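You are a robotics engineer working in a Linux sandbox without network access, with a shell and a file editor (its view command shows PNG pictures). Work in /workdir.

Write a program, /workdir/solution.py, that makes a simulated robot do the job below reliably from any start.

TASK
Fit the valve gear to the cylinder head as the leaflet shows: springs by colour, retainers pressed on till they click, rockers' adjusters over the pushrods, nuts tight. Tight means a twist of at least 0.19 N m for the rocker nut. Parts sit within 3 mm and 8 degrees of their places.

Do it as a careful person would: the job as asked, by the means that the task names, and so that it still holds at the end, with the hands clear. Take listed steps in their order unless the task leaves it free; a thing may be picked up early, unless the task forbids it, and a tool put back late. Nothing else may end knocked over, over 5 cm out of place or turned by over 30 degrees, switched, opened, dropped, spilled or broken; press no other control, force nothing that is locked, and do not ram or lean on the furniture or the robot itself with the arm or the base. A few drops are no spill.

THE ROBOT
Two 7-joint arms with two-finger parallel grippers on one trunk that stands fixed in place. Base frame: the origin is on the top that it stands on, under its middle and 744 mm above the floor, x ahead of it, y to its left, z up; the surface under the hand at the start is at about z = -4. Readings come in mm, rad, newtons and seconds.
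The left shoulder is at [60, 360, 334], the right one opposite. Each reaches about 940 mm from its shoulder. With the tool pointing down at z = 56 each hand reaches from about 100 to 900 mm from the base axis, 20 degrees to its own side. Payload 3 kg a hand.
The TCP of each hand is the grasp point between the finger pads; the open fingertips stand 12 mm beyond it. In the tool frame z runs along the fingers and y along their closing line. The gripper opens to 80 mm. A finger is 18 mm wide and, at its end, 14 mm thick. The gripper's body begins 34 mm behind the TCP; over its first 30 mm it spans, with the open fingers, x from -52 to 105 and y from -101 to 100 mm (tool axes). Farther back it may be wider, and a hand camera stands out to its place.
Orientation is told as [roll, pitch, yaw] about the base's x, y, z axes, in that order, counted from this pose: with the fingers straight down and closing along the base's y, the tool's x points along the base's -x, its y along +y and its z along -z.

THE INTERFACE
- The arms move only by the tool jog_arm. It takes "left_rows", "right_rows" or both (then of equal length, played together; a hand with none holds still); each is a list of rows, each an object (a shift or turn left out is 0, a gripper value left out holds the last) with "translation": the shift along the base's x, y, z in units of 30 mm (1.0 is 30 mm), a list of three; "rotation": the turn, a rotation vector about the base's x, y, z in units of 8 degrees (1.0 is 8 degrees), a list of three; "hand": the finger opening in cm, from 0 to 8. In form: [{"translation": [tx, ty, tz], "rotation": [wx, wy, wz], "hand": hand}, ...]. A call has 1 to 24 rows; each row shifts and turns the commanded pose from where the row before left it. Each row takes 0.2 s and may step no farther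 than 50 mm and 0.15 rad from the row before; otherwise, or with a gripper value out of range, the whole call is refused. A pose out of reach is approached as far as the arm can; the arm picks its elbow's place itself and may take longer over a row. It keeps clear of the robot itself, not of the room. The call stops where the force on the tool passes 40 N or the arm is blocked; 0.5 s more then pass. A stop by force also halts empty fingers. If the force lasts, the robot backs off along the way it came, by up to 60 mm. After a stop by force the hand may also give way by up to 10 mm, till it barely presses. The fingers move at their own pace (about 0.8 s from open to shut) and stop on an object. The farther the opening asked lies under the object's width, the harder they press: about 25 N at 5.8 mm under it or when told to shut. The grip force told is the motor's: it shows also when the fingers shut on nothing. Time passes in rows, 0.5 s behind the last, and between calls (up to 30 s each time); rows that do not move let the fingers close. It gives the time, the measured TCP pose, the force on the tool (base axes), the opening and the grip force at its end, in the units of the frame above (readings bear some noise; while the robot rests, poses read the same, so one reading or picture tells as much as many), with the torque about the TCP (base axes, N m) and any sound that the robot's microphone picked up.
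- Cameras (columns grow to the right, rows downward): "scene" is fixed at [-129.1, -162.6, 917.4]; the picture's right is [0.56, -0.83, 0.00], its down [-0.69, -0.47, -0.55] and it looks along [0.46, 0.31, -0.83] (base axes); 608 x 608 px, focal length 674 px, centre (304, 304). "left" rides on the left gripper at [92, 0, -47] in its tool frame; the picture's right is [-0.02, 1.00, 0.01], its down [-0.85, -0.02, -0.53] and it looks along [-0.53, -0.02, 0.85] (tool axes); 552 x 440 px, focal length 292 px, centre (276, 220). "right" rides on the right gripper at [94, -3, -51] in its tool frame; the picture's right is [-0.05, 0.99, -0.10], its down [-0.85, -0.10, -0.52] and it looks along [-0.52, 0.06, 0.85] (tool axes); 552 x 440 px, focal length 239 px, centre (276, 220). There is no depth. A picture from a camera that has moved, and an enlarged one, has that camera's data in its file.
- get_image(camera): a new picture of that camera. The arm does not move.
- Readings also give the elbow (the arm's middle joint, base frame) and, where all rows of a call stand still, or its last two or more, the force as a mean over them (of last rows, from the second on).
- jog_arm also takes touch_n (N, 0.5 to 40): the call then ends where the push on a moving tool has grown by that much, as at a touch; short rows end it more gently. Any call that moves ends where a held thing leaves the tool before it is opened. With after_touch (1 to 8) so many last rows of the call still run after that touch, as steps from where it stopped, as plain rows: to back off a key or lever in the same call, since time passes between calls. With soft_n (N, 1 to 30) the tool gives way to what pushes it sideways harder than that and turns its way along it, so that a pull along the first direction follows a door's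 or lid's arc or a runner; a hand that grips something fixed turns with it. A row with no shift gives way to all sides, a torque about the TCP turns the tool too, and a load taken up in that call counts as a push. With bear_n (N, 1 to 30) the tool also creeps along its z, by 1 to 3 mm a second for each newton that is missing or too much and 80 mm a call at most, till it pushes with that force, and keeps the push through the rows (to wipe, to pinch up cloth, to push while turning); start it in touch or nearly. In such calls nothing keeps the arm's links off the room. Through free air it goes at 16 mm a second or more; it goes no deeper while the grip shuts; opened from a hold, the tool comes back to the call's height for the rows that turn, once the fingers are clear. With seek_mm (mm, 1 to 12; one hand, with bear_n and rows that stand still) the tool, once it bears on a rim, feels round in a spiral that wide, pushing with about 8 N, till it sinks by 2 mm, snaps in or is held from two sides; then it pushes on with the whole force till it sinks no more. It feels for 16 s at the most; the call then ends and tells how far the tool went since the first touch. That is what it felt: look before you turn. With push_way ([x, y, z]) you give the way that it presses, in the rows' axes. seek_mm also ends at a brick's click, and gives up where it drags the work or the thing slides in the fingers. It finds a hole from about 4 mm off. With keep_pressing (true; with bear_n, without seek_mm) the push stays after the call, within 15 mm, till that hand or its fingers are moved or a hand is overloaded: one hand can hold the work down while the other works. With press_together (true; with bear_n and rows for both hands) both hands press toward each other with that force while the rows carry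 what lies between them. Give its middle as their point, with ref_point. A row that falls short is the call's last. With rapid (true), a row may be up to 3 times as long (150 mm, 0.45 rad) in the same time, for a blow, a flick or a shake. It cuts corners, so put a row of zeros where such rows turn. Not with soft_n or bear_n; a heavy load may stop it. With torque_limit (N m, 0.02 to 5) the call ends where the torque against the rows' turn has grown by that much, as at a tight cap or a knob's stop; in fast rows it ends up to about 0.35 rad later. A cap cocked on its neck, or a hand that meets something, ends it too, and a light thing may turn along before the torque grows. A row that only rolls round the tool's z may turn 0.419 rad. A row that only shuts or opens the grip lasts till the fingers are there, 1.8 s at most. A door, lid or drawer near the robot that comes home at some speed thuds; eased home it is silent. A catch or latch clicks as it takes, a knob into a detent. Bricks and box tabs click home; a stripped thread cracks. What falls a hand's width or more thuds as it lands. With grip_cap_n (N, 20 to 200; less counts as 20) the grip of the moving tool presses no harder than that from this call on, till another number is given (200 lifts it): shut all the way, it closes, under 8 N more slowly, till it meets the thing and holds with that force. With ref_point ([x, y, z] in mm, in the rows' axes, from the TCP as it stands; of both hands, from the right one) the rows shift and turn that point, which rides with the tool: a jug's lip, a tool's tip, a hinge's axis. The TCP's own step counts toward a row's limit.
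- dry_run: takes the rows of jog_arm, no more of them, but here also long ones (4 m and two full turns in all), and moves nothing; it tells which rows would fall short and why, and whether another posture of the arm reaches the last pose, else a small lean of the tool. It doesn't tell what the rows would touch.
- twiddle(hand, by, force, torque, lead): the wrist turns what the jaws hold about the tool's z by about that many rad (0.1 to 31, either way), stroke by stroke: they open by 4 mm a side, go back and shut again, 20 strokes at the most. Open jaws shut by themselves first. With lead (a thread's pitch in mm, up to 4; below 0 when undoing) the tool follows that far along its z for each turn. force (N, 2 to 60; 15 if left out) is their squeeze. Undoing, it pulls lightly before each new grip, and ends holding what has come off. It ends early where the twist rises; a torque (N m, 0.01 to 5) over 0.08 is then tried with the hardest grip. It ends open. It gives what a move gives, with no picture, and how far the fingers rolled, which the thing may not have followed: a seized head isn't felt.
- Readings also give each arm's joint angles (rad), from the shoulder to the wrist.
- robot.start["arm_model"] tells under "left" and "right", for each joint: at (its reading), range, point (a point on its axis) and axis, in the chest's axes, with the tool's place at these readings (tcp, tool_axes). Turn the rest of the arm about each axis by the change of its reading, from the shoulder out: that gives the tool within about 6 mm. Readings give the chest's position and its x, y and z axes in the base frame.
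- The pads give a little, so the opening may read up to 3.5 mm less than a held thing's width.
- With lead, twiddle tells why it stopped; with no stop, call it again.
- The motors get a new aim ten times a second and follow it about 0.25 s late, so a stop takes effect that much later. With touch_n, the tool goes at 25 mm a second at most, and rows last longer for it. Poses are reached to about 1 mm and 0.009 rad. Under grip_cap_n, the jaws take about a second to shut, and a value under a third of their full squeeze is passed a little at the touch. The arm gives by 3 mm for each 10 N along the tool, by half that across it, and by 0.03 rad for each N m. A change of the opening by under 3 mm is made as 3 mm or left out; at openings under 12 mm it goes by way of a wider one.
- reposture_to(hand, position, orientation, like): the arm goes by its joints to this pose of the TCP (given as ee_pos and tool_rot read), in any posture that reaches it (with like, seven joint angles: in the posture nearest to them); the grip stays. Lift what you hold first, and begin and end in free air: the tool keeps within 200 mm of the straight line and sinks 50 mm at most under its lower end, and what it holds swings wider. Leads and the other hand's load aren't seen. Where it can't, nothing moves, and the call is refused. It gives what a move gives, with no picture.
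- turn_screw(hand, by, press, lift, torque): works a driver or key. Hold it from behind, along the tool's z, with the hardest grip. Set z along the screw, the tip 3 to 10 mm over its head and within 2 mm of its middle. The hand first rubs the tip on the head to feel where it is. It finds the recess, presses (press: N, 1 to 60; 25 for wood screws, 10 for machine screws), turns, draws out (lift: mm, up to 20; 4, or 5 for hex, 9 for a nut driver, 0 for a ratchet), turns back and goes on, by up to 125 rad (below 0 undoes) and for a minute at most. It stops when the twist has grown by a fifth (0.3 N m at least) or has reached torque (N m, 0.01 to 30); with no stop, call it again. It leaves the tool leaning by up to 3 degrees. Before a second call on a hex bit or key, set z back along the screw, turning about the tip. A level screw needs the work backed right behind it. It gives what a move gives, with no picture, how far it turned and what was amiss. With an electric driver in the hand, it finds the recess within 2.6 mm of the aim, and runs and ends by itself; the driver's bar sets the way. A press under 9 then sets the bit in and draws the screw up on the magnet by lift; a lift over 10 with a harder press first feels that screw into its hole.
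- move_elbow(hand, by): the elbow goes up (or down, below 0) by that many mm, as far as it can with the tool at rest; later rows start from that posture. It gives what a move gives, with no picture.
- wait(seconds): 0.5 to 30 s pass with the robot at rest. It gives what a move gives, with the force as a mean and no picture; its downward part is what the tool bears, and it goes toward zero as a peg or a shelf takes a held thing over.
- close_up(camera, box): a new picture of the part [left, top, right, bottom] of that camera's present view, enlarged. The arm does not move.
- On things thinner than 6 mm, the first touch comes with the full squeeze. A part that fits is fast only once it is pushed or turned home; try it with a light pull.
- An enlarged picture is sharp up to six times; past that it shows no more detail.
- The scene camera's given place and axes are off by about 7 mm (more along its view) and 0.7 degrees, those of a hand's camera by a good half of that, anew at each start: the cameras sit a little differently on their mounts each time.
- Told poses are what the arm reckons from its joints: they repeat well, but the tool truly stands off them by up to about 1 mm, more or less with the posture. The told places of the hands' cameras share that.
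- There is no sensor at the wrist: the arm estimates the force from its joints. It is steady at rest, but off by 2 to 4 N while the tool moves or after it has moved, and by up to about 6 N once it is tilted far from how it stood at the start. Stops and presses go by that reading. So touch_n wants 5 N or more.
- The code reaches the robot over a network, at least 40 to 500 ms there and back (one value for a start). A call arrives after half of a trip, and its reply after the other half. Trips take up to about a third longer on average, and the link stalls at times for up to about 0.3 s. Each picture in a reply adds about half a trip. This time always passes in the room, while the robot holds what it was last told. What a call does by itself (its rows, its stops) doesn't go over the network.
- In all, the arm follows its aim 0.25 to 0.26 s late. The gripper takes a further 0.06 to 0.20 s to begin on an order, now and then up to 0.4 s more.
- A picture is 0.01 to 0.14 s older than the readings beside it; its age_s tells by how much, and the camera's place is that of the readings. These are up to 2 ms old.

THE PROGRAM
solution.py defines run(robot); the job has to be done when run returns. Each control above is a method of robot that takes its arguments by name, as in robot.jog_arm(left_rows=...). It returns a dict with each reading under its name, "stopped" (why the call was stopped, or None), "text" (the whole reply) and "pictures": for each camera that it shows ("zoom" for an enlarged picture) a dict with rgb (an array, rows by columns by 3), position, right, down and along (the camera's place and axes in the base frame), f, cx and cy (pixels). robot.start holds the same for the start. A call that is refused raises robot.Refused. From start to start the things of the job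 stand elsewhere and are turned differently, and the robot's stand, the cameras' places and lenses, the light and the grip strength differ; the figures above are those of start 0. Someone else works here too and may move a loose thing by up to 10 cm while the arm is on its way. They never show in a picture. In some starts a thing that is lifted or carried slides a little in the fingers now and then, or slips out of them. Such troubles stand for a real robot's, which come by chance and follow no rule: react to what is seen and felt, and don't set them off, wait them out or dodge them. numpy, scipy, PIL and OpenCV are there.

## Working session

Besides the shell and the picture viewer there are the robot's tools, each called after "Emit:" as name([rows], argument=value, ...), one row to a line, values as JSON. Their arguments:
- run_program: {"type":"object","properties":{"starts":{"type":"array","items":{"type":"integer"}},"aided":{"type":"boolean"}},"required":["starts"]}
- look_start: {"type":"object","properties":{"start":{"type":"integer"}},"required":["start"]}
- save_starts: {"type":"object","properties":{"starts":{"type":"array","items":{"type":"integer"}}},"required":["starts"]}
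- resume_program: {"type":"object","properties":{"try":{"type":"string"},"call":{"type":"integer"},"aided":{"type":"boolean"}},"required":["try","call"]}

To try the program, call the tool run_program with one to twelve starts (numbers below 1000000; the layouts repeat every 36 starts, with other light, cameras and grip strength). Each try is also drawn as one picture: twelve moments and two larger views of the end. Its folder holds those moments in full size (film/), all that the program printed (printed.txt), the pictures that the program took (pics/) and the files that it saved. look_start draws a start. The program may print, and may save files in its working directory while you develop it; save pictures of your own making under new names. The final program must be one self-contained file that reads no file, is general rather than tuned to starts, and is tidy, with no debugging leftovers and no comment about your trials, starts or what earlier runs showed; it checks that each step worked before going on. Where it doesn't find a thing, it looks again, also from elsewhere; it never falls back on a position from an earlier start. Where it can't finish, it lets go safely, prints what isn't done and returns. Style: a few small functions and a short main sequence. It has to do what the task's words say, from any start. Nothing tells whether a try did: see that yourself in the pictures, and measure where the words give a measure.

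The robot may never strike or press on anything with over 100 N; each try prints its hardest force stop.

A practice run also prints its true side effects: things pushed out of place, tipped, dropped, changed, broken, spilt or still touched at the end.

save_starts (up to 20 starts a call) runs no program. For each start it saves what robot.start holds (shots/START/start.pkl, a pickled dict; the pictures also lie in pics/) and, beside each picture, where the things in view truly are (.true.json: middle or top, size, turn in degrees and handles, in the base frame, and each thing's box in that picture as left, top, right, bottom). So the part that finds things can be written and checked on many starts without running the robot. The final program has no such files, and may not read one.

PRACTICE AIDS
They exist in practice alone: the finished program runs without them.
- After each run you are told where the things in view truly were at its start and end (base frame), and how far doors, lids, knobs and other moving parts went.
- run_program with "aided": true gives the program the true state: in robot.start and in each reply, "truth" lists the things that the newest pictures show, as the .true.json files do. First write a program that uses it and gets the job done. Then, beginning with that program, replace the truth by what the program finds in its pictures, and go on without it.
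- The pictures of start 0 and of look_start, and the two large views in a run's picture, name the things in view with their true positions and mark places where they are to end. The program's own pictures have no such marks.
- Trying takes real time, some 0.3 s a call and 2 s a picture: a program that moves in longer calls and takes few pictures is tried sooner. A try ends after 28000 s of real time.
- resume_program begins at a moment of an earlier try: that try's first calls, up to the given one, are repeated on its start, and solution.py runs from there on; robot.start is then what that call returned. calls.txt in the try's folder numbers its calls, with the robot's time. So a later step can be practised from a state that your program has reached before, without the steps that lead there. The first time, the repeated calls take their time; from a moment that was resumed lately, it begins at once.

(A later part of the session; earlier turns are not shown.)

```bash
cd /workdir; ls src; cat src/h_*.py
```

```text
a_geometry.py
b_parts.py
c_view.py
d_find.py
e_arm.py
f_bench.py
g_plan.py
h_work.py
# ---------------------------------------------------------------- taking parts and setting them down

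def withdraw(bench, arm, rise=50):
    """Takes the hand back up to the lane."""
    lane, hover, near = route(bench, arm, arm.aim, rise)
    if distance(arm.aim, lane) > 3 or norm(turn_between(arm.aim, lane)) > 0.05:
        arm.jog(paced([arm.aim, near], 10))
        arm.go(hover, lane)


def approach(bench, arm, goal, target=None):
    """Brings the hand high above the goal, in a posture from which it can get there."""
    lane, hover, near = route(bench, arm, goal)
    arm.failures.append((goal, 8))
    bench.use(arm)
    arm.travel(lane)
    for cost, posture in ranked_postures(bench, arm, goal, bench.obstacles(target)):
        if cost < np.inf:
            arm.adopt(posture)
            verdict = arm.rehearse([hover, near, goal])
            if "short" not in verdict:
                return arm.go(hover)
            if "another posture" not in verdict:
                break
    arm.failures.append((goal, 30))
    raise Trouble("the place was out of reach")


def sighted(bench, part, *views):
    return fit_part(part.kind, bench.shapes, part.pose, views, sway=0.12 * (part.kind == "rocker" or part.lean > 0.1))


def disown(bench, part, view):
    bench.loose.remove(part)
    bench.find_parts([view])
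    if bench.is_vacant(part.pose):
        bench.mistaken.append(part)
    raise Trouble("the part was not where it had been seen")


def adapted(bench, grip):
    """The grip, shifted to where its part has been seen last."""
    def change(other):
        return distance(grip.held.pose, other.held.pose) + 30 * norm(turn_between(grip.hand, other.hand))

    best = min(grips(bench, grip.part), key=lambda other: change(other) + 0.2 * other.cost, default=None)
    if not best or change(best) > 9 or abs(best.held.lean - grip.held.lean) > 0.4:
        raise Trouble("the part lies otherwise than planned")
    return best


def check_part(bench, arm, part):
    """Makes sure that the part is still there. Gives the view."""
    view = bench.look(arm)
    seen = sighted(bench, part, view)
    log('recheck', part.kind, part.place, seen.place, round(seen.lean, 2), round(seen.merit, 2))  # dev
    if seen.merit < 0.3 or norm((seen.place - part.place)[:2]) > 6:
        disown(bench, part, view)
    return view


def home_in(bench, arm, grip):
    """Checks from high above and from close by how the part lies. Gives the grip that suits it."""
    part, above = grip.part, check_part(bench, arm, grip.part)
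    if part.kind == "rocker" or part.lean > 0.1:
        views = [above] + part.views
        seen = settle(sighted(bench, part, *views), bench.shapes, views)
        log('settled', seen.place, round(seen.lean, 2), round(seen.merit, 2))  # dev
        part.pose, part.views = seen.follow(part).pose, seen.views
    arm.go(arm.above(adapted(bench, grip).hand, 32), step=20, touch_n=12)
    near = bench.look(arm)
    seen = sighted(bench, part, above, near)
    check = sighted(bench, seen, near)
    log('near', seen.place, round(seen.lean, 2), round(seen.merit, 2), round(check.merit, 2), 'q', arm.joints)  # dev
    if check.views and check.merit < 0.22:
        disown(bench, part, near)
    if seen.views:
        bench.ground(seen)
    log('grounded', seen.place)  # dev
    part.pose = seen.follow(part).pose
    return adapted(bench, grip)


def seize(bench, arm, grip):
    """Goes down on the part, shuts the fingers and lifts it."""
    arm.feel(arm.above(grip.hand, 5), 2, 7)
    if not arm.lower(grip.hand[2, 3], 2):
        if distance(arm.pose, grip.hand) > 3.5:
            raise Trouble("the fingers met something")
        arm.rise(0.8)
    opening = arm.gap
    if not arm.open(0):
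        arm.rise(1.5)
        arm.open(0)
    bench.loose = [part for part in bench.loose if part is not grip.part]
    log('gap', arm.gap, round(grip.span, 1), round(grip.width, 1), arm.pose[:3, 3] - grip.hand[:3, 3])  # dev
    if not max(grip.span - 12, 5) < arm.gap < grip.width + 3:
        arm.open(opening)
        raise Trouble("the grip missed")
    arm.held = grip.held.at(frame(apply(inv(arm.pose), grip.hand[:3, 3]) * (1, 0, 1)) @ grip.held.pose)
    arm.sure = abs(arm.gap + 1 - grip.span) < 3
    withdraw(bench, arm, 32)
    sight_held(bench, arm)


def search(bench, kind=None):
    """Looks for a part that has gone astray: first under the hand, then all over the bench."""
    if bench.lacks_part:
        bench.find_parts([bench.look(bench.active)])
    if bench.lacks_part:
        bench.survey()
    if kind and not any(part.kind == kind for part in bench.loose):
        bench.mistaken = []
        bench.survey()


def drag(bench, arm, goal, shift, part):
    """Draws a part out of a tight spot with the shut fingertips, and looks where it has come to lie."""
    log('DRAG', part.kind, arm.side, part.place, 'by', shift[:3, 3], 'hand', goal[:3, 3], goal[:3, 2])  # dev
    arm.open(0)
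    approach(bench, arm, goal, part)
    check_part(bench, arm, part)
    arm.go(arm.above(goal, 15), step=20, touch_n=12)
    arm.lower(goal[2, 3] - 5, 9)
    pressed = shifted(z=-1.5) @ arm.aim
    arm.follow([pressed, shift @ pressed], 2, touch_n=15)
    bench.loose.remove(part)
    arm.rise(25)
    arm.go(route(bench, arm, arm.aim)[1])
    bench.find_parts([bench.look(arm)])


def pick(bench, seat, parts):
    """Takes the part that is easiest to get. Where all are hard to get, one is drawn into the open instead."""
    plan = plan_pick(bench, seat, parts)
    if plan[0] > 6 * REGRIP:
        cost, *way = plan_drag(bench, seat, parts)
        log('drag?', round(plan[0], 1), round(cost, 1))  # dev
        if cost + REGRIP < plan[0]:
            return drag(bench, *way)
    if plan[0] == np.inf:
        bench.counted = np.inf
        bench.mistaken += [part for part in parts if part.kind == seat.kind]
    arm, goal, gap, grip = chosen(plan)
    log('PICK', seat, arm.side, grip.part.place, 'lean', round(grip.part.lean, 2), 'hand z', goal[:3, 2], 'gap', round(gap), 'held', grip.held.place, round(grip.held.lean, 2))  # dev
    arm.open(gap)
    approach(bench, arm, goal, grip.part)
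    grip = home_in(bench, arm, grip)
    arm.go(arm.above(grip.hand, 24), step=8)
    seize(bench, arm, grip)
    arm.failures.pop()


def sight_held(bench, arm):
    """Updates how the part lies in the fingers. Gives the view, with the part among its screens."""
    if not arm.held:
        raise Trouble("the part slipped out of the fingers")
    view, shape, axes = bench.look(arm), bench.shapes[arm.held.kind], abs(arm.held.pose[:3, :3].T)
    spread, fits = np.r_[axes @ (1.5, 0.2, 3), axes @ (0.005, 0.08, 0.005)], []
    tilts = [0] if arm.held.kind == "pushrod" else (0, 0.3, -0.3, 0.6, -0.6)
    for slip, tilt in itertools.product((0, 4, -4.5, 8, -9, 12), tilts):
        if abs(slip) > 4 and max(support for _, support in fits) > 0.5:
            break
        start = view.hand @ frame(-(6 + slip) * UP, (0, tilt, 0)) @ shifted(z=6) @ arm.held.pose
        pose, support = fit(shape, start, [view], spread, [10, 7, 5, 4, 3, 2])
        fits.append((pose, support - 0.15 * abs(tilt) - 0.12 * (abs(slip) > 4)))
    pose, support = max(fits, key=lambda f: f[1])
    if support > 0.25:
        arm.held.pose = inv(view.hand) @ pose
    arm.sure &= support > 0.3
    log('held', (inv(view.hand) @ pose)[:3, 3], (inv(view.hand) @ pose)[:3, 2], np.array([fits[0][1], support]))  # dev
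    return view.but(screens=view.screens + [(shape, pose)])


def check_spot(bench, arm, place):
    spot, view = drum(*place[:2], 14, bench.board, bench.board), sight_held(bench, arm)
    log('spot', colour_share("mat", spot, [view]), view.shows(spot).mean())  # dev
    if view.shows(spot).mean() > 0.4 and colour_share("mat", spot, [view]) < 0.3:
        bench.bare = bench.bare[norm(bench.bare - spot.mean(0), axis=1) > 25]
        raise Trouble("the spot on the mat was not free")


def set_down(bench, arm, seat):
    """Stands the held part on a free spot of the mat and looks at how it has come to rest."""
    _, goal = chosen(plan_drop(bench, resting_hands(bench, arm, seat), arm.gap))
    lane, hover, near = route(bench, arm, goal, 15)
    part = arm.held.at(goal @ arm.held.pose)
    log('SET DOWN', seat, part.place, round(part.lean, 2))  # dev
    approach(bench, arm, goal)
    check_spot(bench, arm, part.place)
    arm.go(near, step=20, touch_n=12)
    arm.feel(shifted(z=-4) @ goal, 2, 5)
    arm.failures.pop()
    seat.rests.append(part.place)
    arm.open(arm.gap + 10)
    arm.go(arm.aim @ shifted(z=14), shifted(z=25) @ arm.aim @ shifted(z=22), step=5)
    views = [bench.look(arm)]
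    arm.go(hover)
    views.append(bench.look(arm))
    upright = frame(part.place) @ squared(part, UP)
    upright = shifted(z=bench.board - apply(upright, bench.shapes[seat.kind].corners)[:, 2].min()) @ upright
    seen = settle(fit_part(seat.kind, bench.shapes, upright, views), bench.shapes, views)
    log('rests', seen.place, round(seen.lean, 2), round(seen.merit, 2))  # dev
    known = len(bench.loose)
    if seen.merit > LIKELY:
        bench.ground(seen)
        bench.loose.append(seen)
    else:
        bench.find_parts(views[1:])
    for found in bench.loose[known:]:
        found.follow(part)
    arm.go(lane)


# ---------------------------------------------------------------- fitting

def aligned(bench, arm, seat):
    """The hand's pose that has the part in its seat, by one picture of both the part and the head."""
    if not bench.track_head(sight_held(bench, arm)):
        bench.counted = np.inf
        raise Trouble("the head was not where it had been seen")
    if arm.held.lean > 0.27:
        raise Trouble("the part has tilted in the fingers")
    yaw = 0 if seat.step == "rocker" else yaw_of(inv(bench.head) @ arm.pose @ arm.held.pose)
    return bench.seated(seat).pose @ turned(z=yaw) @ inv(arm.held.pose)


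def thread_on(bench, arm, seat, play):
    """One try at lowering the held part onto its seat. Tells whether it got there, or was lost on the way."""
    goal, entry, slack = aligned(bench, arm, seat), seat.entry * bench.scale, seat.slack * bench.scale
    arm.go(shifted(z=entry + 4) @ goal, step=4)
    arm.lower(goal[2, 3] - 10, slack + 10)
    log('short', arm.pose[:3, 3] - goal[:3, 3])  # dev
    if arm.held and arm.pose[2, 3] - goal[2, 3] > slack:
        arm.wriggle(play)
        arm.lower(goal[2, 3] - 10, slack + 10)
        log('sought', arm.pose[:3, 3] - goal[:3, 3])  # dev
    if arm.held:
        sight_held(bench, arm)
        log('miss', apply(arm.pose, arm.held.place) - bench.seated(seat).place, 'q', arm.joints)  # dev
        if not bench.is_home(seat, arm.pose @ arm.held.pose):
            arm.go(shifted(z=entry + 9) @ goal, step=6)
            return False
    return True


def insert(bench, arm, seat):
    """Puts the held part on its seat and lets it go."""
    arm.sure = arm.clicked = False
    _, goal = chosen(plan_drop(bench, fitting_hands(bench, arm, seat, arm.held), arm.gap))
    log('INSERT', seat, arm.side, goal[:3, 3])  # dev
    approach(bench, arm, goal)
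    goal, seat.yaw = aligned(bench, arm, seat), yaw_of(goal)
    arm.go(shifted(z=seat.entry * bench.scale + 9) @ goal, step=20, touch_n=12)
    if not any(thread_on(bench, arm, seat, play) for play in (1, 1.7, 2.4)):
        raise Trouble("the part would not go on")
    arm.failures.pop()
    if seat.step == "nut" and arm.held:
        run_down(bench, arm, seat)
    elif arm.held:
        arm.open(arm.gap + 8)
    arm.rise(22)


def over_seat(bench, seat, height):
    """The upright hand with its fingertips this high above the seated part's middle."""
    return frame(bench.seated(seat).place + (height + 12) * UP, seat.yaw * UP)


def is_seen_home(bench, arm, seat):
    above = over_seat(bench, seat, (82 - seat.place[2]) * bench.scale + 14)
    arm.rise(above[2, 3] - arm.aim[2, 3])
    arm.travel(above)
    view = bench.look(arm)
    bench.track_head(view)
    seated, shape = bench.seated(seat), bench.shapes["rod top" if seat.step == "pushrod" else seat.kind]
    pose, support = max((fit(shape, shifted(z=z) @ seated.pose, [view], [1, 1, 1, 0.03, 0.03, 0.02], [6, 4, 3, 2, 2])
                         for z in np.arange(0, seat.slack, 3)), key=lambda f: f[1])
    log('confirm', seat, pose[:3, 3] - seated.place, pose[:3, 2], round(support, 2))  # dev
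    return support > 0.5 and bench.is_home(seat, pose)


def touch_top(bench, arm, seat, start=9):
    """Sets the fingertips on the part, either side of its hole. Gives its height above its seat."""
    top, gap = bench.shapes[seat.kind].solids[0][:, 2].max(), {"pushrod": 0, "nut": 17.5 * bench.scale}.get(seat.step, 13)
    above = over_seat(bench, seat, top + start)
    arm.rise(above[2, 3] - arm.aim[2, 3])
    if abs(arm.gap - gap) > 2:
        arm.open(gap)
    arm.travel(above)
    arm.lower(above[2, 3] - start - 6, 10)
    log('top', arm.pose[:3, 3] - over_seat(bench, seat, top)[:3, 3])  # dev
    return arm.pose[2, 3] - above[2, 3] + start


def take_back(bench, arm, seat, part):
    height = part.place[2] - bench.seated(seat).place[2]
    grip = Grip(bench, part, over_seat(bench, seat, HOLD[seat.kind] * bench.scale + height), 0)
    arm.rise(8)
    arm.open(grip.width + 10)
    seize(bench, arm, grip)


def check_by_touch(bench, arm, seat):
    """Feels whether the part is down on its seat. One that has stuck higher up is taken off again."""
    height = touch_top(bench, arm, seat, seat.entry * bench.scale + 9)
    if height < -4:
        seat.yaw = None
        raise Trouble("the part was not on its seat")
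    if height > seat.slack * bench.scale + 1:
        take_back(bench, arm, seat, Part(seat.kind, shifted(z=height - 2.5) @ bench.seated(seat).pose))
        raise Trouble("the part had stuck above its seat")


def click_home(bench, arm, seat):
    """Presses the retainer down with the fingertips. Tells whether it has clicked."""
    for force in (27, 32):
        if not arm.clicked:
            arm.feel(shifted(z=-18) @ arm.aim, 1, force)
            log('pressed', arm.pose[2, 3] - over_seat(bench, seat, 4.5 * bench.scale)[2, 3], arm.clicked)  # dev
    return arm.clicked


def straddle(bench, arm, seat):
    start = over_seat(bench, seat, 1.5)
    arm.roll(arm.wrist(start) - arm.wrist(arm.aim))
    arm.go(start, step=5, touch_n=12)


def run_down(bench, arm, seat):
    """Spins the nut down its thread, stroke by stroke, till it stops."""
    stroke = max(free_stroke(bench, arm, over_seat(bench, seat, 1.5)), 0.6)
    if not arm.held or arm.held.lean > 0.06 or abs(arm.held.place[0]) > 2:
        arm.open(25 * bench.scale + 12)
    for _ in range(int(48 / stroke)):
        if not arm.held:
            straddle(bench, arm, seat)
        arm.held = None
        if arm.twiddle(stroke, 1.2 * bench.scale):
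            return


def grind_tight(bench, arm, seat):
    """Twists the nut by its top. A hand that drifts bears on one spot only, so it is tilted off that spot."""
    if abs(touch_top(bench, arm, seat)) > 3:
        return False
    top, tilt, stops = frame((*bench.seated(seat).place[:2], arm.pose[2, 3]), seat.yaw * UP), np.zeros(2), 0
    for n, torque in enumerate(TIGHT * np.linspace(1.3, 1, 12)):
        met, drift = arm.grind(top @ turned(z=-0.13 * (n % 3)) @ turned(*tilt), 25 / bench.scale, torque)
        log('twist', f'{"S" * met}({drift[0]:.1f},{drift[1]:.1f})')  # dev
        nut_yaw(bench, arm, seat)  # dev
        tilt, stops = np.clip(tilt - 0.004 * drift, -0.05, 0.05), stops + met
        if stops == 3:
            break
    return stops > 0


def tighten(bench, arm, seat):
    """Tells whether the nut has come tight. Where the pads slip on its side, the fingertips finish it from above."""
    run_down(bench, arm, seat)
    straddle(bench, arm, seat)
    nut_yaw(bench, arm, seat)  # dev
    met = [arm.wrench(share * TIGHT) for share in (1.25, 1.25, 1)]
    log('twist', 'W' + ''.join(str(int(m)) for m in met))  # dev
    nut_yaw(bench, arm, seat)  # dev
    return all(met) or grind_tight(bench, arm, seat) or any(met)


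def pressing_arm(bench, seat):
    """Has an arm over the seat that reaches out to it. A folded one would strike hard when the retainer snaps in."""
    near, far = sorted(bench.arms, key=lambda arm: arm.radius(bench.seated(seat).pose))
    if bench.active is near and not near.clicked and near.is_folded(bench.seated(seat).pose):
        cost, *way = plan_fit(bench, far, seat)
        if cost < np.inf:
            withdraw(bench, near)
            seat.yaw, far.clicked = yaw_of(way[1]), False
            approach(bench, *way)
            far.failures.pop()
    return bench.active


def secure(bench, seat):
    """Checks that the part is on its seat, and fastens it. A retainer that does not click is upside down."""
    arm = pressing_arm(bench, seat) if seat.step == "retainer" else bench.active
    if not is_seen_home(bench, arm, seat) or seat.step == "retainer":
        check_by_touch(bench, arm, seat)
    fasten = {"retainer": click_home, "nut": tighten}.get(seat.step)
    if fasten and not fasten(bench, arm, seat):
        seat.setbacks += 1
        if seat.setbacks < 3:
            if seat.step == "retainer":
                take_back(bench, arm, seat, Part(seat.kind, bench.seated(seat).pose @ turned(x=np.pi), sided=True))
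            raise Trouble(f"{seat} did not come fast")
        print(f"Not done: {seat} is on its seat, but may not be fast.")
    bench.record(bench.fitted + [seat])


# ---------------------------------------------------------------- the job

def advance(bench, seat):
    """Takes the next step toward filling the seat. Tells whether it is filled."""
    arm = bench.active
    if not arm.held and seat.yaw is not None:
        secure(bench, seat)
        return True
    seat.yaw = None
    withdraw(bench, arm)
    if not arm.held:
        search(bench, seat.kind)
        rate_seat(bench, seat)
        pick(bench, seat, bench.loose)
    elif arm.held.kind != seat.kind:
        set_down(bench, arm, Seat(arm.held.kind, 0))
    elif arm.sure and fitting_cost(arm, seat, arm.held) < handover_cost(seat) + 3:
        insert(bench, arm, seat)
    else:
        set_down(bench, arm, seat)
    return False


def make_way(bench, seats):
    """Moves a part that the gear on these seats would hem in. Tells whether none is left."""
    withdraw(bench, bench.active)
    if bench.active.held:
        set_down(bench, bench.active, Seat(bench.active.held.kind, 0))
    search(bench)
    for seat, part in hemmed_in(bench, seats):
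        pick(bench, seat, [part])
        return False
    return True


def persist(action, tries, bench, subject):
    """Repeats an action till it is done, or till looking round no longer helps. Tells whether it got done."""
    bench.surveys = 0
    for arm in bench.arms:
        arm.failures = arm.failures[-8:]
    for _ in range(tries):
        try:
            if action(bench, subject):
                return True
        except (Trouble, bench.active.robot.Refused) as trouble:
            if bench.surveys > 6:
                break
            print(f"Trying again, as {trouble}.")
    return False


def fill(bench, seat):
    if not persist(advance, 32, bench, seat):
        raise Trouble(f"{seat} could not be fitted")


def prepare(bench):
    for arm in bench.arms:
        raised = shifted(z=max(330 - arm.aim[2, 3], 0)) @ arm.aim
        arm.go(raised, shifted(x=min(450 - raised[0, 3], 0)) @ raised)
    for _ in range(3):
        try:
            return bench.measure()
        except Trouble as trouble:
            print(f"Looking again, as {trouble}.")
    raise Trouble("the bench could not be made out")


def stand_clear(bench):
    arm = bench.active
    if bench.shapes:
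        withdraw(bench, arm)
    if arm.held:
        set_down(bench, arm, Seat(arm.held.kind, 0))
    arm.park()


def run(robot):
    bench = Bench(robot)
    try:
        prepare(bench)
        for step in STEPS:
            seats = [Seat(colour if step == "spring" else step, n) for n, colour in enumerate(bench.colours)]
            persist(make_way, 8, bench, seats)
            for seat in seats:
                fill(bench, seat)
    except (Trouble, robot.Refused) as trouble:
        left = list(itertools.product(STEPS, range(1, 5)))[len(bench.fitted):]
        print(f"Stopped, as {trouble}. Not done:", ", ".join(f"{step} {n}" for step, n in left))
    try:
        stand_clear(bench)
    except (Trouble, robot.Refused) as trouble:
        print(f"The hand could not be parked: {trouble}")
```

```bash
cd /workdir; cat src/e_arm.py
```

```text
# ---------------------------------------------------------------- the arms

class Trouble(Exception):
    """A step did not work."""


class Chain:
    """An arm's joints. The methods take many postures at once."""

    def __init__(self, start, side):
        model, chest = start["arm_model"][side], np.array(start["chest axes"])
        self.points, self.axes = model["point"] @ chest + start["chest position"], model["axis"] @ chest
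        self.at, self.tool = model["at"], hand_pose(start, side)
        self.low, self.high = np.transpose(model["range"])

    def forward(self, postures):
        """The hand's poses, and a point on each joint's axis and its direction."""
        links = np.tile(np.eye(4), (len(postures), 7, 1, 1))
        turns = (postures - self.at)[..., None] * self.axes
        links[..., :3, :3] = Rotation.from_rotvec(turns.reshape(-1, 3)).as_matrix().reshape(-1, 7, 3, 3)
        links[..., :3, 3] = self.points - (links[..., :3, :3] @ self.points[..., None])[..., 0]
        for n in range(1, 7):
            links[:, n] = links[:, n - 1] @ links[:, n]
        points, axes = ((links[..., :3, :3] @ v[..., None])[..., 0] for v in (self.points, self.axes))
        return links[:, 6] @ self.tool, points + links[..., :3, 3], axes

    def reach(self, postures, goal, steps=3, free=1):
        """The postures after the least motion that takes the hand to the goal, and by how many mm they miss it."""
        for _ in range(steps):
            hands, points, axes = self.forward(postures)
            turn = Rotation.from_matrix(goal[:3, :3] @ hands[:, :3, :3].swapaxes(1, 2)).as_rotvec()
            error = np.c_[goal[:3, 3] - hands[:, :3, 3], 300 * turn]
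            slopes = np.concatenate([np.cross(axes, hands[:, None, :3, 3] - points), 300 * axes], 2) * free
            change = (slopes @ np.linalg.solve(slopes.swapaxes(1, 2) @ slopes + 30 * np.eye(6), error[..., None]))[..., 0]
            postures = postures + change / np.maximum(2 * abs(change).max(1, keepdims=True), 1)
        return postures, norm(error, axis=1)

    def balls(self, postures):
        """The middles of balls, 55 mm in radius, in the shoulder (3), elbow (2), forearm (2) and wrist (5)."""
        hands, points, axes = self.forward(postures)
        shoulder, elbow, wrist = points[:, 1], points[:, 3], points[:, 5]
        return np.stack([shoulder + aside * axes[:, 1] for aside in (-65, 0, 65)]
                        + [elbow + aside * axes[:, 3] for aside in (-60, 60)]
                        + [wrist + share * (elbow - wrist) - aside * axes[:, 5]
                           for share, aside in ((0.6, 0), (0.3, 55), (0, 78), (0, 0))]
                        + [(hands @ (0, 0, z, 1))[:, :3] for z in (150, 200, 250)], 1)


class Arm:
    KEEP_OUT = 320

    def __init__(self, robot, side):
        self.robot, self.side, self.reply = robot, side, robot.start
        self.sign = 1 if side == "left" else -1
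        self.shoulder = np.array([60.0, 360.0 * self.sign])
        self.aim, self.chain = self.pose, Chain(robot.start, side)
        self.parked = frame((290, 710 * self.sign, 300), 0.2 * self.sign * UP)
        self.at_rest = self.postures(self.parked, [-1.15])
        self.mount, self.gain, self.held = np.eye(4), np.float32(1), None
        self.sure, self.clicked, self.failures = False, False, []

    @property
    def pose(self):
        return hand_pose(self.reply, self.side)

    @property
    def gap(self):
        return self.reply[self.side + "_finger_gap"]

    @property
    def joints(self):
        return np.array(self.reply[self.side + "_joint angles"])

    @property
    def push(self):
        return self.reply[self.side + "_wrist_force"][2]

    def radius(self, pose):
        return norm(pose[:2, 3] - self.shoulder)

    def is_folded(self, pose):
        """Near its shoulder an arm is stiff, and meets things harder than when it reaches out."""
        return self.radius(pose) < 385

    def easy_yaw(self, place):
        """The yaw that leaves the wrist in the middle of its range."""
        x, y = place[:2] - self.shoulder
        return np.arctan2(y, x) - self.sign * np.pi / 4

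    def wrist(self, pose):
        return (yaw_of(pose) - self.easy_yaw(pose[:3, 3]) + np.pi) % (2 * np.pi) - np.pi

    def strain(self, pose):
        """A cost that grows toward the ends of the reach and near poses that have failed."""
        radius = self.radius(pose @ shifted(z=180))
        spare = np.array([radius - 205 - 0.45 * min(pose[2, 3], 150), 790 - radius, 360 + self.sign * pose[1, 3],
                          60 * (2.75 - abs(self.wrist(pose)))])
        failed = sum(weight / (1 + norm(turn_between(pose, other)) / 0.1 + distance(pose, other) / 4)
                     for other, weight in self.failures if distance(pose, other) < 25)
        return (30 / spare).sum() + failed if spare.min() > 0 else np.inf

    def pushed_out(self, pose, radius=KEEP_OUT):
        return frame([*(pose[:2, 3] - self.shoulder) * max(radius / self.radius(pose) - 1, 0), 0]) @ pose

    def above(self, pose, rise):
        """The pose, raised. Close to the arm's foot the way up leans away from it."""
        return self.pushed_out(shifted(z=rise) @ pose, min(self.radius(pose) + 0.33 * rise, 160))

    def drawn_in(self, pose):
        """The pose, brought near enough to the shoulder for the elbow to swing freely."""
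        home = np.array([340, self.shoulder[1], pose[2, 3]]) - pose[:3, 3]
        return next(near for near in (frame(share * home) @ pose for share in np.linspace(0, 1, 41)) if self.radius(near) < 430)

    def way(self, start, goal):
        """Poses from start to goal that go round the arm's own foot and keep the wrist in range."""
        ends = np.array([[*p[:3, 3], self.wrist(p), *turn_between(turned(z=yaw_of(p)), p)] for p in (start, goal)])
        radius = min(self.KEEP_OUT, self.radius(start), self.radius(goal))
        poses = []
        for state in np.linspace(*ends, 7)[1:]:
            place = self.pushed_out(frame(state[:3]), radius)[:3, 3]
            poses.append(frame(place, state[4:]) @ turned(z=state[3] + self.easy_yaw(place)))
        return poses

    def postures(self, pose, swings):
        """The arm's postures for an upright hand, with the upper arm rolled by each of the swings."""
        azimuth = self.sign * self.easy_yaw(pose[:3, 3]) + np.pi / 4
        seeds = [(-azimuth - swing, -0.3, swing, 2.5, swing / 2, 0.9, self.sign * self.wrist(pose) - np.pi / 4) for swing in swings]
        return self.chain.reach(np.array(seeds), pose, 10, np.arange(7)[:, None] != 2)[0]

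    def rows(self, poses):
        return {self.side + "_rows": [
            {"translation": ((b[:3, 3] - a[:3, 3]) / 30).tolist(), "rotation": (np.degrees(turn_between(a, b)) / 8).tolist()}
            for a, b in zip([self.aim] + poses, poses)]}

    def rehearse(self, poses):
        return self.robot.dry_run(**self.rows(poses))["text"]

    def jog(self, poses, **how):
        self.note(self.robot.jog_arm(**self.rows(poses), **how), poses[-1])

    def note(self, reply, aim):
        """Keeps the reckoned aim of the motors near to what the arm reads."""
        self.reply = reply
        arrived = not reply["stopped"] and distance(aim, self.pose) < 3
        self.aim = blend(aim, self.pose, 0.4) if arrived else self.pose
        self.clicked |= any(sound in reply.get("heard", "") for sound in ("snap", "click"))
        if self.gap < 4:
            self.held = None

    def follow(self, poses, step=36.0, **how):
        """Moves through the poses. Tells whether it got to the end or was stopped."""
        poses = paced([self.aim] + poses, step)
        for first in range(0, len(poses), 24):
            chunk = poses[first:first + 24]
            self.jog(chunk, **how)
            if self.reply["stopped"]:
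                return False
            if distance(chunk[-1], self.pose) > (5 if "short" in self.reply["text"] else 13):
                raise Trouble(f"the {self.side} arm fell short")
        return True

    def go(self, *poses, step=36.0, **how):
        if not self.follow(list(poses), step, **how):
            raise Trouble(self.reply["stopped"])

    def travel(self, goal, *beyond):
        self.go(*self.way(self.aim, goal), *beyond)

    def feel(self, goal, step=5.0, force=9):
        """A slow straight move that ends at a touch. Tells whether it got to the goal."""
        return self.follow([goal], step, touch_n=force)

    def lower(self, height, slack):
        """Creeps down to a height, and on after an early touch that gives way. Tells whether it got there."""
        stop, step = np.inf, 0.8 if self.is_folded(self.aim) else 1.2
        while not self.feel(shifted(z=height - self.aim[2, 3]) @ self.aim, step, 6):
            if not height + slack < self.aim[2, 3] < stop - 1.5:
                return False
            stop = self.aim[2, 3]
        return True

    def rise(self, by):
        if by > 0:
            self.go(shifted(z=by) @ self.aim, step=10)

    def wriggle(self, radius):
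        """Feels for the way in on a slowly sinking spiral."""
        self.jog([frame(min(n / 6, 1) * radius * turned(z=0.8 * n)[:3, 0] - 0.2 * n * UP) @ self.aim for n in range(2, 20)], touch_n=14)
        self.aim = self.pose

    def twist(self, way_in, torque):
        """Goes the way in, then turns clockwise slowly. Tells whether it met the torque."""
        self.jog(way_in + [way_in[-1] @ turned(z=-0.04 * n) for n in range(1, 11)], torque_limit=float(torque))
        return "torque" in (self.reply["stopped"] or "")

    def wrench(self, torque):
        """Twists what stands between the fingers, with the hardest grip."""
        start, gap = self.aim, self.gap
        self.open(0)
        met = self.twist([self.aim], torque)
        self.open(gap)
        self.go(start)
        return met

    def grind(self, top, force, torque):
        """Twists with the fingertips pressed on a face. Also gives how far the hand has drifted along its x and y."""
        self.go(shifted(z=2.5) @ top)
        idle = self.push
        self.jog(paced([self.aim, shifted(z=-7) @ top], 0.9))
        start, pressed = self.pose, shifted(z=-np.clip((force + idle - self.push) / 2.6, 1, 4.5)) @ self.aim
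        met = not self.reply["stopped"] and self.twist(paced([self.aim, pressed], 1.2), torque)
        drift = (inv(start) @ self.pose)[:2, 3]
        self.jog(paced([self.aim, shifted(z=5 if self.reply["stopped"] else 14) @ self.aim], 4))
        self.aim = self.pose
        return met, drift

    def roll(self, angle):
        self.jog([self.aim @ turned(z=a) for a in np.linspace(0, angle, int(abs(angle) / 0.38) + 2)[1:]])

    def twiddle(self, by, lead):
        """Spins a nut between the fingers. Tells whether it has run home."""
        reply = self.robot.twiddle(hand=self.side, by=float(by), lead=float(lead), torque=0.1)
        self.note(reply, hand_pose(reply, self.side))
        return "twist" in (reply["stopped"] or "")

    def open(self, gap):
        """Moves the fingers. Tells whether that went without a stop."""
        self.held = None
        self.note(self.robot.jog_arm(**{self.side + "_rows": [{"hand": float(np.clip(gap, 0, 80)) / 10}]}), self.aim)
        return not self.reply["stopped"]

    def adopt(self, posture, slack=0.25):
        """Swings the elbow into a posture, bit by bit, so that the hand stays where it is."""
        start, aim, step = self.joints, self.aim, 0.4 if self.aim[2, 3] < 280 else 0.8
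        if abs(posture - start).max() > slack:
            with contextlib.suppress(self.robot.Refused):
                for like in np.linspace(start, posture, int(abs(posture - start).max() / step) + 2)[1:]:
                    self.note(self.robot.reposture_to(
                        hand=self.side, position=aim[:3, 3].tolist(), like=like.tolist(),
                        orientation=Rotation.from_matrix(aim[:3, :3]).as_euler("xyz").tolist()), aim)

    def relax(self, slack=0.9):
        if self.radius(self.aim) > 440:
            self.go(self.drawn_in(self.aim))
        self.adopt(self.postures(self.aim, [0])[0], slack)

    def park(self):
        """Gets out of the other arm's way, with the bulge of the shoulder turned aside."""
        if distance(self.parked, self.pose) > 20:
            self.relax()
            self.travel(self.parked)
        self.adopt(self.at_rest[0], 0.5)

    def picture(self):
        return View(self.robot.get_image(camera=self.side)["pictures"][self.side], self.pose, self.gap)
```

```bash
cd /workdir; cat src/f_bench.py; cat dev/z2.py; cat dev/z8.py; cat /tmp/a.out; ls runs/059_start139; sed -n 615,700p runs/059_start139/calls.txt | cut -c1-200
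```

```text
# ---------------------------------------------------------------- the bench

LIKELY, SURE = 0.4, 0.62
# The nearest that the wall behind the bench can be, in the axes of the mat.
WALL = [(700 - 0.05 * abs(y), y, z) for y in range(-780, 790, 30) for z in range(0, 500, 30)]
# The room that the arms leave round their feet and round the camera's post between them.
FEET = np.vstack([lathe(60, y, (np.interp(z, (72, 100), (100, 80)), z), sides=60) for y in (-354, 354) for z in range(0, 280, 9)]
                 + [lathe(0, 0, (60, z)) for z in range(0, 150, 14)]
                 + [lathe(-0.16 * z, -0.2 * z, (43, 130 + z), sides=12) for z in range(0, 600, 25)])


class Seat:
    """A part's place on the head."""

    def __init__(self, kind, station):
        self.kind, self.step, self.station = kind, kind.split()[-1], station
        y, z, self.entry, self.slack = STEPS[self.step]
        self.place = np.array([STATIONS[station], y, z])
        self.yaw, self.setbacks, self.costs, self.rests = None, 0, {}, []

    def __str__(self):
        return f"{self.kind} {self.station + 1}"


class Bench:
    """What is known of the head, the loose parts and the things that stand round them."""

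    def __init__(self, robot):
        self.arms = [Arm(robot, "left"), Arm(robot, "right")]
        self.active, self.scale, self.head = None, 1.0, np.eye(4)
        self.body, self.shapes = Shape(head_solids(), 4), {}
        self.fitted, self.loose, self.mistaken, self.colours = [], [], [], []
        self.counted, self.surveys, self.shifts = 0, 0, itertools.cycle((0, 50, -40))
        self.leaflet = self.cloths = self.rack = self.mat = self.bare = self.wall = np.zeros((0, 3))

    @property
    def board(self):
        return self.head[2, 3] - DECK * self.scale

    @property
    def lane(self):
        """The height at which a hand and its load pass over everything."""
        return self.head[2, 3] + 122 * self.scale + 28

    @property
    def lacks_part(self):
        return len(self.loose + self.fitted) < self.counted

    def use(self, arm):
        for other in self.arms:
            if other is not arm:
                other.park()
        self.active = arm
        arm.relax()

    def corrected(self, arm, view):
        return view.but(pose=view.pose @ arm.mount, rgb=view.rgb * arm.gain, screens=view.screens + [(self.body, self.head)])

    def look(self, arm):
        return self.corrected(arm, arm.picture())

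    def sweep(self, arm, shift):
        """Pictures from straight above the arm's half of the bench. The wrist keeps off a wall that may run askew."""
        self.use(arm)
        arm.open(0)
        views = []
        for n, y in enumerate(np.add((530, 380, 230, 80), shift)):
            for x in (335, min(455, 500 - 0.27 * y))[::(-1) ** n]:
                arm.travel(frame((x, arm.sign * y, 260 + shift / 2), (0, 0.55, 0)))
                views.append(arm.picture())
        return views

    def circle(self, arm, place):
        """Pictures of one place from all round."""
        self.use(arm)
        arm.open(80)
        above = arm.pushed_out(frame((*place[:2], 195)), 330)
        poses, views = [above @ turned(z=arm.easy_yaw(place) + arm.sign * wrist) for wrist in (2.25, 0.75, -0.75, -2.25)], []
        arm.travel(arm.drawn_in(poses[0]))
        arm.relax(0.5)
        for pose in poses:
            arm.travel(pose)
            views.append(arm.picture())
        return views

    def find_head(self, views):
        """The head's likeliest pose, with its size, and the view that shows it."""
        bare = Shape(head_solids(), 4)
        found = [(*fit(bare, guess, [view], [5, 5, 0, 0, 0, 0.05], [6, 4, 3, 2]), view)
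                 for view in views for guess in head_guesses(view)]
        pose, support, view = max(found, key=lambda f: f[1], default=(None, 0, None))
        log('find_head', support)  # dev
        if support < 0.5:
            raise Trouble("the cylinder head was not found")
        return pose, view

    def calibrate(self, arm, views, guess, eye):
        """Finds how the arm's camera sits and what it takes for grey. Gives the head's pose, with its size."""
        close = self.circle(arm, guess[:3, 3])
        pads = Shape([box(-9, 9, a * s, b * s, -9.8, 5.5) for s in (-1, 1) for a, b in ((40, 49), (49, 54))], 1)
        tries = []
        for start in (shifted(z=z) for z in (-7, 0, 7)):
            moved = [view.but(pose=view.pose @ start, screens=[]) for view in close]
            rough = start @ calibrate(pads, [view.hand for view in close], moved, [3, 3, 4] + [0] * 8, np.geomspace(20, 3, 8))[1]
            moved = [view.but(pose=view.pose @ rough) for view in views + close]
            for grow in (0.96, 1, 1.04):
                poses = [eye @ frame(scale=grow) @ inv(eye) @ guess] * len(moved)
                support, mount, pose = calibrate(self.body, poses, moved, [2, 2, 3] + [0.007] * 3 + [5, 5, 8, 0.02, 0.03],
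                                                 [16, 16, 12, 12, 8, 6, 4, 3, 2, 2, 2])
                tries.append((support, rough @ mount, pose))
        support, arm.mount, pose = max(tries, key=lambda t: t[0])
        log('calibrate', arm.side, np.array([t[0] for t in tries]), arm.mount[:3, 3], pose[:3, 3], norm(pose[:3, 0]))  # dev
        if support < 0.48:
            raise Trouble("the cylinder head could not be measured")
        deck = apply(pose, [(x, y, 0.5) for x in range(-104, 105, 13) for y in range(-40, 53, 13)])
        moved = [view.but(pose=view.pose @ arm.mount, screens=view.screens + [(self.body, pose)]) for view in views + close]
        greys = [view.colours(view.pixels(deck))[view.shows(deck)] for view in moved]
        arm.gain = np.float32(138 / np.mean([np.median(grey, 0) for grey in greys if len(grey) > 20], 0))
        return pose

    def measure(self):
        """Finds the head, calibrates both cameras on it and takes stock of the bench."""
        shift = next(self.shifts)
        views = {arm: self.sweep(arm, shift) for arm in self.arms}
        guess, view = self.find_head(sum(views.values(), []))
        poses = [self.calibrate(arm, views[arm], guess, view.pose) for arm in self.arms[::-1]]
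        self.scale = np.mean([norm(pose[:3, 0]) for pose in poses])
        self.head = frame(poses[-1][:3, 3], yaw_of(poses[-1]) * UP)
        self.shapes = part_shapes(self.scale)
        self.record([])
        self.take_stock([self.corrected(arm, view) for arm in self.arms for view in views[arm]])

    def survey(self):
        """Looks over the whole bench again, from other places than the last time."""
        self.surveys += 1
        arms, shift = sorted(self.arms, key=lambda arm: arm is not self.active), next(self.shifts)
        views = [(arm, view) for arm in arms for view in self.sweep(arm, shift)]
        near = sorted((self.corrected(*pair) for pair in views), key=lambda view: distance(view.pose, self.head))[:4]
        if not self.track_head(*near):
            raise Trouble("the cylinder head was not found")
        self.take_stock([self.corrected(*pair) for pair in views])

    def take_stock(self, views):
        self.find_mat(views)
        table = self.board - BOARD
        self.leaflet = bulk(views, "paper", table, 290)
        self.cloths = np.vstack([bulk(views, kind, table, 115) for kind in ("red cloth", "blue cloth")])
        self.loose = []
        self.find_parts(views)
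        self.counted = len(self.loose + self.fitted)
        racked = [part for part in self.loose if part.kind == "pushrod" and part.place[2] > self.board + 36 * self.scale]
        self.rack = np.vstack([self.rack] + [drum(*rod.place[:2], 26, self.board, self.board + 21 * self.scale) for rod in racked])
        if not self.fitted:
            self.colours = [max(("red spring", "blue spring"), key=lambda kind: colour_share(kind, label, views))
                            for label in (self.on_head(box(x - 8.5, x + 8.5, -54, -49, 0.5, 0.6)) for x in STATIONS)]
        log('stock', self.colours, *[f'\n   {p.kind} {p.place} lean {p.lean:.2f} merit {p.merit:.2f}' for p in self.loose])  # dev

    def find_mat(self, views):
        """Notes points all over the mat, those of them that lie bare, and the wall that runs along it."""
        grid = np.array(list(itertools.product(range(100, 600, 6), range(-630, 630, 6), [self.board])))
        green = sum((likeness(view.colours(view.pixels(grid)), "mat") > 0.4) & view.shows(grid) for view in views)
        if (green > 1).sum() < 1000:
            raise Trouble("the mat was not found")
        self.bare = grid[green > 1]
        middle, size, angle = cv2.minAreaRect(np.float32(self.bare[:, :2]))
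        sides = [np.linspace(-length / 2, length / 2, int(length / 5) + 2) for length in size]
        self.mat = apply(frame((*middle, self.board), np.radians(angle) * UP), list(itertools.product(*sides, [0])))
        self.wall = apply(turned(z=np.radians((angle + 45) % 90 - 45)), WALL)

    def find_parts(self, views):
        """Adds the missing parts to the loose ones: first those that are sure, then the best of the doubtful ones."""
        doubtful = []
        for kind in ("red spring", "blue spring", "nut", "rocker", "retainer", "pushrod"):
            for part in self.candidates(kind, views):
                if part.merit > SURE:
                    self.admit(part)
                else:
                    doubtful.append(part)
        for part in sorted(doubtful, key=lambda part: -part.merit):
            self.admit(part)

    def candidates(self, kind, views):
        """Likely parts of one kind, for as long as any are missing."""
        guesses = [(*guess, view.pose[:3, 3]) for view in views if self.is_missing(kind)
                   for guess in part_guesses(view, kind, self.shapes[kind], self.board)]
        tried = []
        for cover, pose, eye in sorted(guesses, key=lambda guess: -guess[0]):
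            if not self.is_missing(kind) or len(tried) > 120:
                break
            if self.is_vacant(pose) and sum(distance(pose, other) < 12 for other in tried) < 3:
                tried.append(pose)
                ray, rises = eye - pose[:3, 3], {0, -BOARD, max(self.highest_rest(kind, pose) - 7, 0)}
                part = max((fit_part(kind, self.shapes, frame(rise * ray / ray[2]) @ pose @ turned(z=end), views)
                            for rise in rises for end in {0, np.pi * (kind == "rocker")}), key=lambda rival: rival.merit)
                if part.merit > (0.2 if cover > 0.5 else 0.27):
                    part = settle(part, self.shapes, part.views)
                if part.merit > LIKELY and self.is_resting(part) and self.is_seen_whole(part):
                    yield part

    def admit(self, part):
        if self.is_missing(part.kind) and self.is_vacant(part.pose):
            self.ground(part)
            self.loose.append(part)
            log('found', part.kind, part.place, round(part.merit, 2))  # dev

    def is_missing(self, kind):
        return sum(known.kind == kind for known in self.fitted + self.loose) < (2 if "spring" in kind else 4)

    def is_vacant(self, pose):
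        place = pose[:3, 3]
        taken = [norm(self.points(part) - place, axis=1).min() < 11 for part in self.loose + self.mistaken]
        in_head = (abs(apply(inv(self.head), place)[:2] / self.scale - (0, 3)) < (126, 65)).all()
        return in_work_area(place) and not (any(taken) or in_head or (norm(self.leaflet[:, :2] - place[:2], axis=1) < 8).any())

    def highest_rest(self, kind, pose):
        """How far above the mat a part may rest. A pushrod may stand in the rack or on top of it."""
        by_rack = (norm(self.rack[:, :2] - pose[:2, 3], axis=1) < 30).any()
        return (22 * self.scale if by_rack else 7) * (kind == "pushrod")

    def is_resting(self, part):
        return -BOARD - 10 < self.points(part)[:, 2].min() - self.board < max(10, self.highest_rest(part.kind, part.pose) + 3)

    def is_seen_whole(self, part):
        return sum(view.shows(self.points(part)).mean() for view in part.views) > 0.7

    def ground(self, part):
        """Slides a part along the line of sight till it neither floats nor sinks into the mat or the table."""
        from_mat = norm(self.mat[:, :2] - part.place[:2], axis=1)
        reach = np.ptp(self.points(part)[:, :2], axis=0).max() / 2 + 8 if abs(np.sin(2 * part.lean)) > 0.2 else 10
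        high = self.board - BOARD * (from_mat.min() > reach) + self.highest_rest(part.kind, part.pose)
        low = self.board - BOARD * (norm(self.mat[from_mat < reach + from_mat.min()].mean(0)[:2] - part.place[:2]) > 2)
        bottom, ray = self.points(part)[:, 2].min(), part.views[0].pose[:3, 3] - part.place
        part.pose = frame((np.clip(bottom, low - 1, high + 1) - bottom) * ray / ray[2]) @ part.pose

    def points(self, part):
        return apply(part.pose, np.vstack([self.shapes[part.kind].points[::4], self.shapes[part.kind].corners]))

    def obstacles(self, target=None):
        """A tree of points on all that an arm must keep clear of, when it goes for the target."""
        clouds = [FEET, self.leaflet, self.rack, self.wall, apply(self.head, self.body.points)]
        clouds += [self.points(part) for part in self.loose if part is not target]
        if target and self.points(target)[:, 2].min() < self.board - 5:
            clouds.append(self.mat[norm(self.mat - target.place, axis=1) < 180] - 1.5 * UP)
        points = np.vstack(clouds)
        return cKDTree(points[np.unique((points / 3).round(), axis=0, return_index=True)[1]])

    def floor_under(self, hand):
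        return self.board - BOARD * (hand[2, 3] < self.board + 11)

    def on_head(self, points):
        return apply(self.head, self.scale * np.asarray(points))

    def seated(self, seat):
        return Part(seat.kind, self.head @ frame(self.scale * seat.place))

    def is_home(self, seat, pose):
        miss = pose[:3, 3] - self.seated(seat).place
        return norm(miss[:2]) < 2.8 and miss[2] < seat.slack * self.scale and Part(seat.kind, pose).lean < 0.2

    def record(self, fitted):
        self.fitted = fitted
        solids = head_solids() + [solid + seat.place for seat in fitted for solid in SOLIDS[seat.kind]]
        self.body = Shape([self.scale * solid for solid in solids], 3)

    def track_head(self, *views):
        """Updates the head's pose, also if it has been moved. Tells whether the views show it."""
        def fitted(guess):
            return fit(self.body, guess, views, [2, 2, 1, 0, 0, 0.01], [8, 6, 4, 3, 2, 2])

        views = [view.but(screens=[screen for screen in view.screens if screen[0] is not self.body]) for view in views]
        pose, support = fitted(self.head)
        if support < 0.52:
            guesses = [frame(guess[:3, 3], yaw_of(guess) * UP) for view in views for guess in head_guesses(view, self.head[2, 3])]
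            guesses += [shifted(x, y) @ self.head for x in (-7, 0, 7) for y in (-7, 0, 7)]
            pose, support = fitted(max(map(fitted, guesses), key=lambda f: f[1])[0])
        log('head', pose[:3, 3], round(yaw_of(pose), 4), round(support, 2))  # dev
        if support > 0.35:
            self.head = pose
        return support > 0.35


# offline bench from a tidy run
from g1 import *
import json
from z1 import timeline
def pic(f):
    d=json.load(open(f)); d['rgb']=cv2.imread(f[:-4]+'png')[...,::-1].copy(); return d
def campose(p):
    T=frame(p['position']); T[:3,:3]=Rotation.from_matrix(np.c_[p['right'],p['down'],p['along']]).as_matrix(); return T
def bench_tidy(run):
    k=int(run.split('start')[1]); r=Dummy(); r.start=pickle.load(open(f'/workdir/shots/{k}/start.pkl','rb')); b=Bench(r); A={a.side:a for a in b.arms}
    M={s:inv(campose(r.start['pictures'][s]))@hand_pose(r.start,s) for s in A}; T=timeline(run)
    def raw(i,gap=0):
        f=T[i][3]; s='left' if 'left' in f else 'right'; p=pic(f); v=View(p,campose(p)@M[s],gap); v.n=T[i][0]; return A[s],v
    cache=f'/workdir/runs/{run}/tcal.pkl'
    if not os.path.exists(cache):
        it=iter(range(len(T)))
        b.sweep=lambda arm,shift:[raw(next(it))[1] for _ in range(8)]; b.circle=lambda arm,place:[raw(next(it),80)[1] for _ in range(4)]
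        b.measure()
        d={k:getattr(b,k) for k in ('head','scale','leaflet','cloths','rack','mat','bare','wall','colours','counted')}
        d.update(loose=[(p.kind,p.pose,p.merit) for p in b.loose],**{a.side:(a.mount,a.gain) for a in b.arms}); pickle.dump(d,open(cache,'wb'))
    d=pickle.load(open(cache,'rb')); vars(b).update(d); b.loose=[Part(*p) for p in d['loose']]; b.shapes=part_shapes(b.scale); b.record([]); b.active=b.arms[0]
    for a in b.arms: a.mount,a.gain=d[a.side]
    b.views=lambda n0,n1,gap=0:[b.corrected(*raw(i,gap)) for i in range(len(T)) if n0<=T[i][0]<=n1]
    return b
if __name__=='__main__':
    for run in sys.argv[1:]:
        b=bench_tidy(run); print(run,b.head[:3,3],b.scale,b.board)
        for p in b.loose: print('  ',p.kind,p.place,round(p.lean,2),round(p.merit,2))
import sys,json,pickle,numpy as np
from z1 import timeline
from scipy.spatial.transform import Rotation as Ro
def cam(p):
    T=np.eye(4);T[:3,3]=p['position'];T[:3,:3]=Ro.from_matrix(np.c_[p['right'],p['down'],p['along']]).as_matrix();return T
def hands(run):
    st=pickle.load(open(f'/workdir/shots/{run.split("start")[1]}/start.pkl','rb'));M={}
    for s in('left','right'):
        H=np.eye(4);H[:3,3]=st[s+'_ee_pos'];H[:3,:3]=Ro.from_euler('xyz',st[s+'_tool_rot']).as_matrix();M[s]=np.linalg.inv(cam(st['pictures'][s]))@H
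    return [(n,seq,s[0],cam(json.load(open(f)))@M[s],f) for n,seq,p,f in timeline(run) for s in ['left' if 'left' in f else 'right']]
if __name__=='__main__':
  for run in sys.argv[1:]:
    T=hands(run); print(run)
    for a,b in zip(T,T[1:]):
        H=a[3]
        if H[2,3]<85: print(a[0],a[4].split('/')[-1][:4],a[2],*H[:3,3].round().astype(int),'ypr',*Ro.from_matrix(H[:3,:3]).as_euler('ZYX').round(1),'|',*b[1][:9])
calls.txt
film
film.png
pics
printed.txt
solution.py
615 1199.1 s jog_arm
616 1200.4 s jog_arm
617 1201.7 s jog_arm
618 1202.6 s jog_arm
619 1202.8 s get_image
620 1204.7 s jog_arm
621 1205.6 s jog_arm
622 1208.4 s jog_arm
623 1214.2 s jog_arm
624 1215.1 s jog_arm
625 1215.3 s dry_run
626 1217.8 s jog_arm
627 1218.0 s get_image
628 1226.7 s jog_arm
629 1227.0 s get_image
630 1228.5 s jog_arm
631 1231.2 s jog_arm
632 1233.2 s jog_arm
633 1235.2 s jog_arm
634 1237.1 s jog_arm
635 1239.4 s jog_arm
636 1242.5 s jog_arm
637 1243.4 s jog_arm
638 1243.6 s dry_run
639 1246.1 s jog_arm
640 1246.3 s get_image
641 1254.0 s jog_arm
642 1254.3 s get_image
643 1255.8 s jog_arm
644 1258.5 s jog_arm
645 1260.5 s jog_arm
646 1262.7 s jog_arm
647 1265.4 s jog_arm
648 1267.7 s jog_arm
649 1272.9 s jog_arm
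650 1273.8 s jog_arm
651 1274.1 s dry_run
652 1275.8 s jog_arm
653 1276.0 s get_image
654 1283.8 s jog_arm
655 1284.0 s get_image
656 1285.5 s jog_arm
657 1288.2 s jog_arm
658 1290.3 s jog_arm
659 1292.0 s jog_arm
660 1294.0 s jog_arm
661 1296.3 s jog_arm
662 1302.0 s jog_arm
663 1305.3 s jog_arm
664 1306.6 s reposture_to
665 1307.7 s reposture_to
666 1308.0 s dry_run
667 1309.9 s jog_arm
668 1310.1 s get_image
669 1318.1 s jog_arm
670 1318.3 s get_image
671 1319.7 s jog_arm
672 1322.7 s jog_arm
673 1324.1 s jog_arm
674 1325.8 s jog_arm
675 1327.7 s jog_arm
676 1330.2 s jog_arm
677 1336.6 s jog_arm
678 1339.9 s jog_arm
679 1340.1 s dry_run
680 1342.2 s jog_arm
681 1342.4 s get_image
682 1350.3 s jog_arm
683 1350.5 s get_image
684 1352.0 s jog_arm
685 1355.0 s jog_arm
686 1356.9 s jog_arm
687 1358.5 s jog_arm
688 1360.2 s jog_arm
689 1362.9 s jog_arm
690 1368.0 s jog_arm
691 1368.9 s jog_arm
692 1369.2 s dry_run
693 1371.6 s jog_arm
694 1371.8 s get_image
695 1380.5 s jog_arm
696 1380.7 s get_image
697 1382.1 s jog_arm
698 1384.8 s jog_arm
699 1386.7 s jog_arm
700 1388.5 s jog_arm
```

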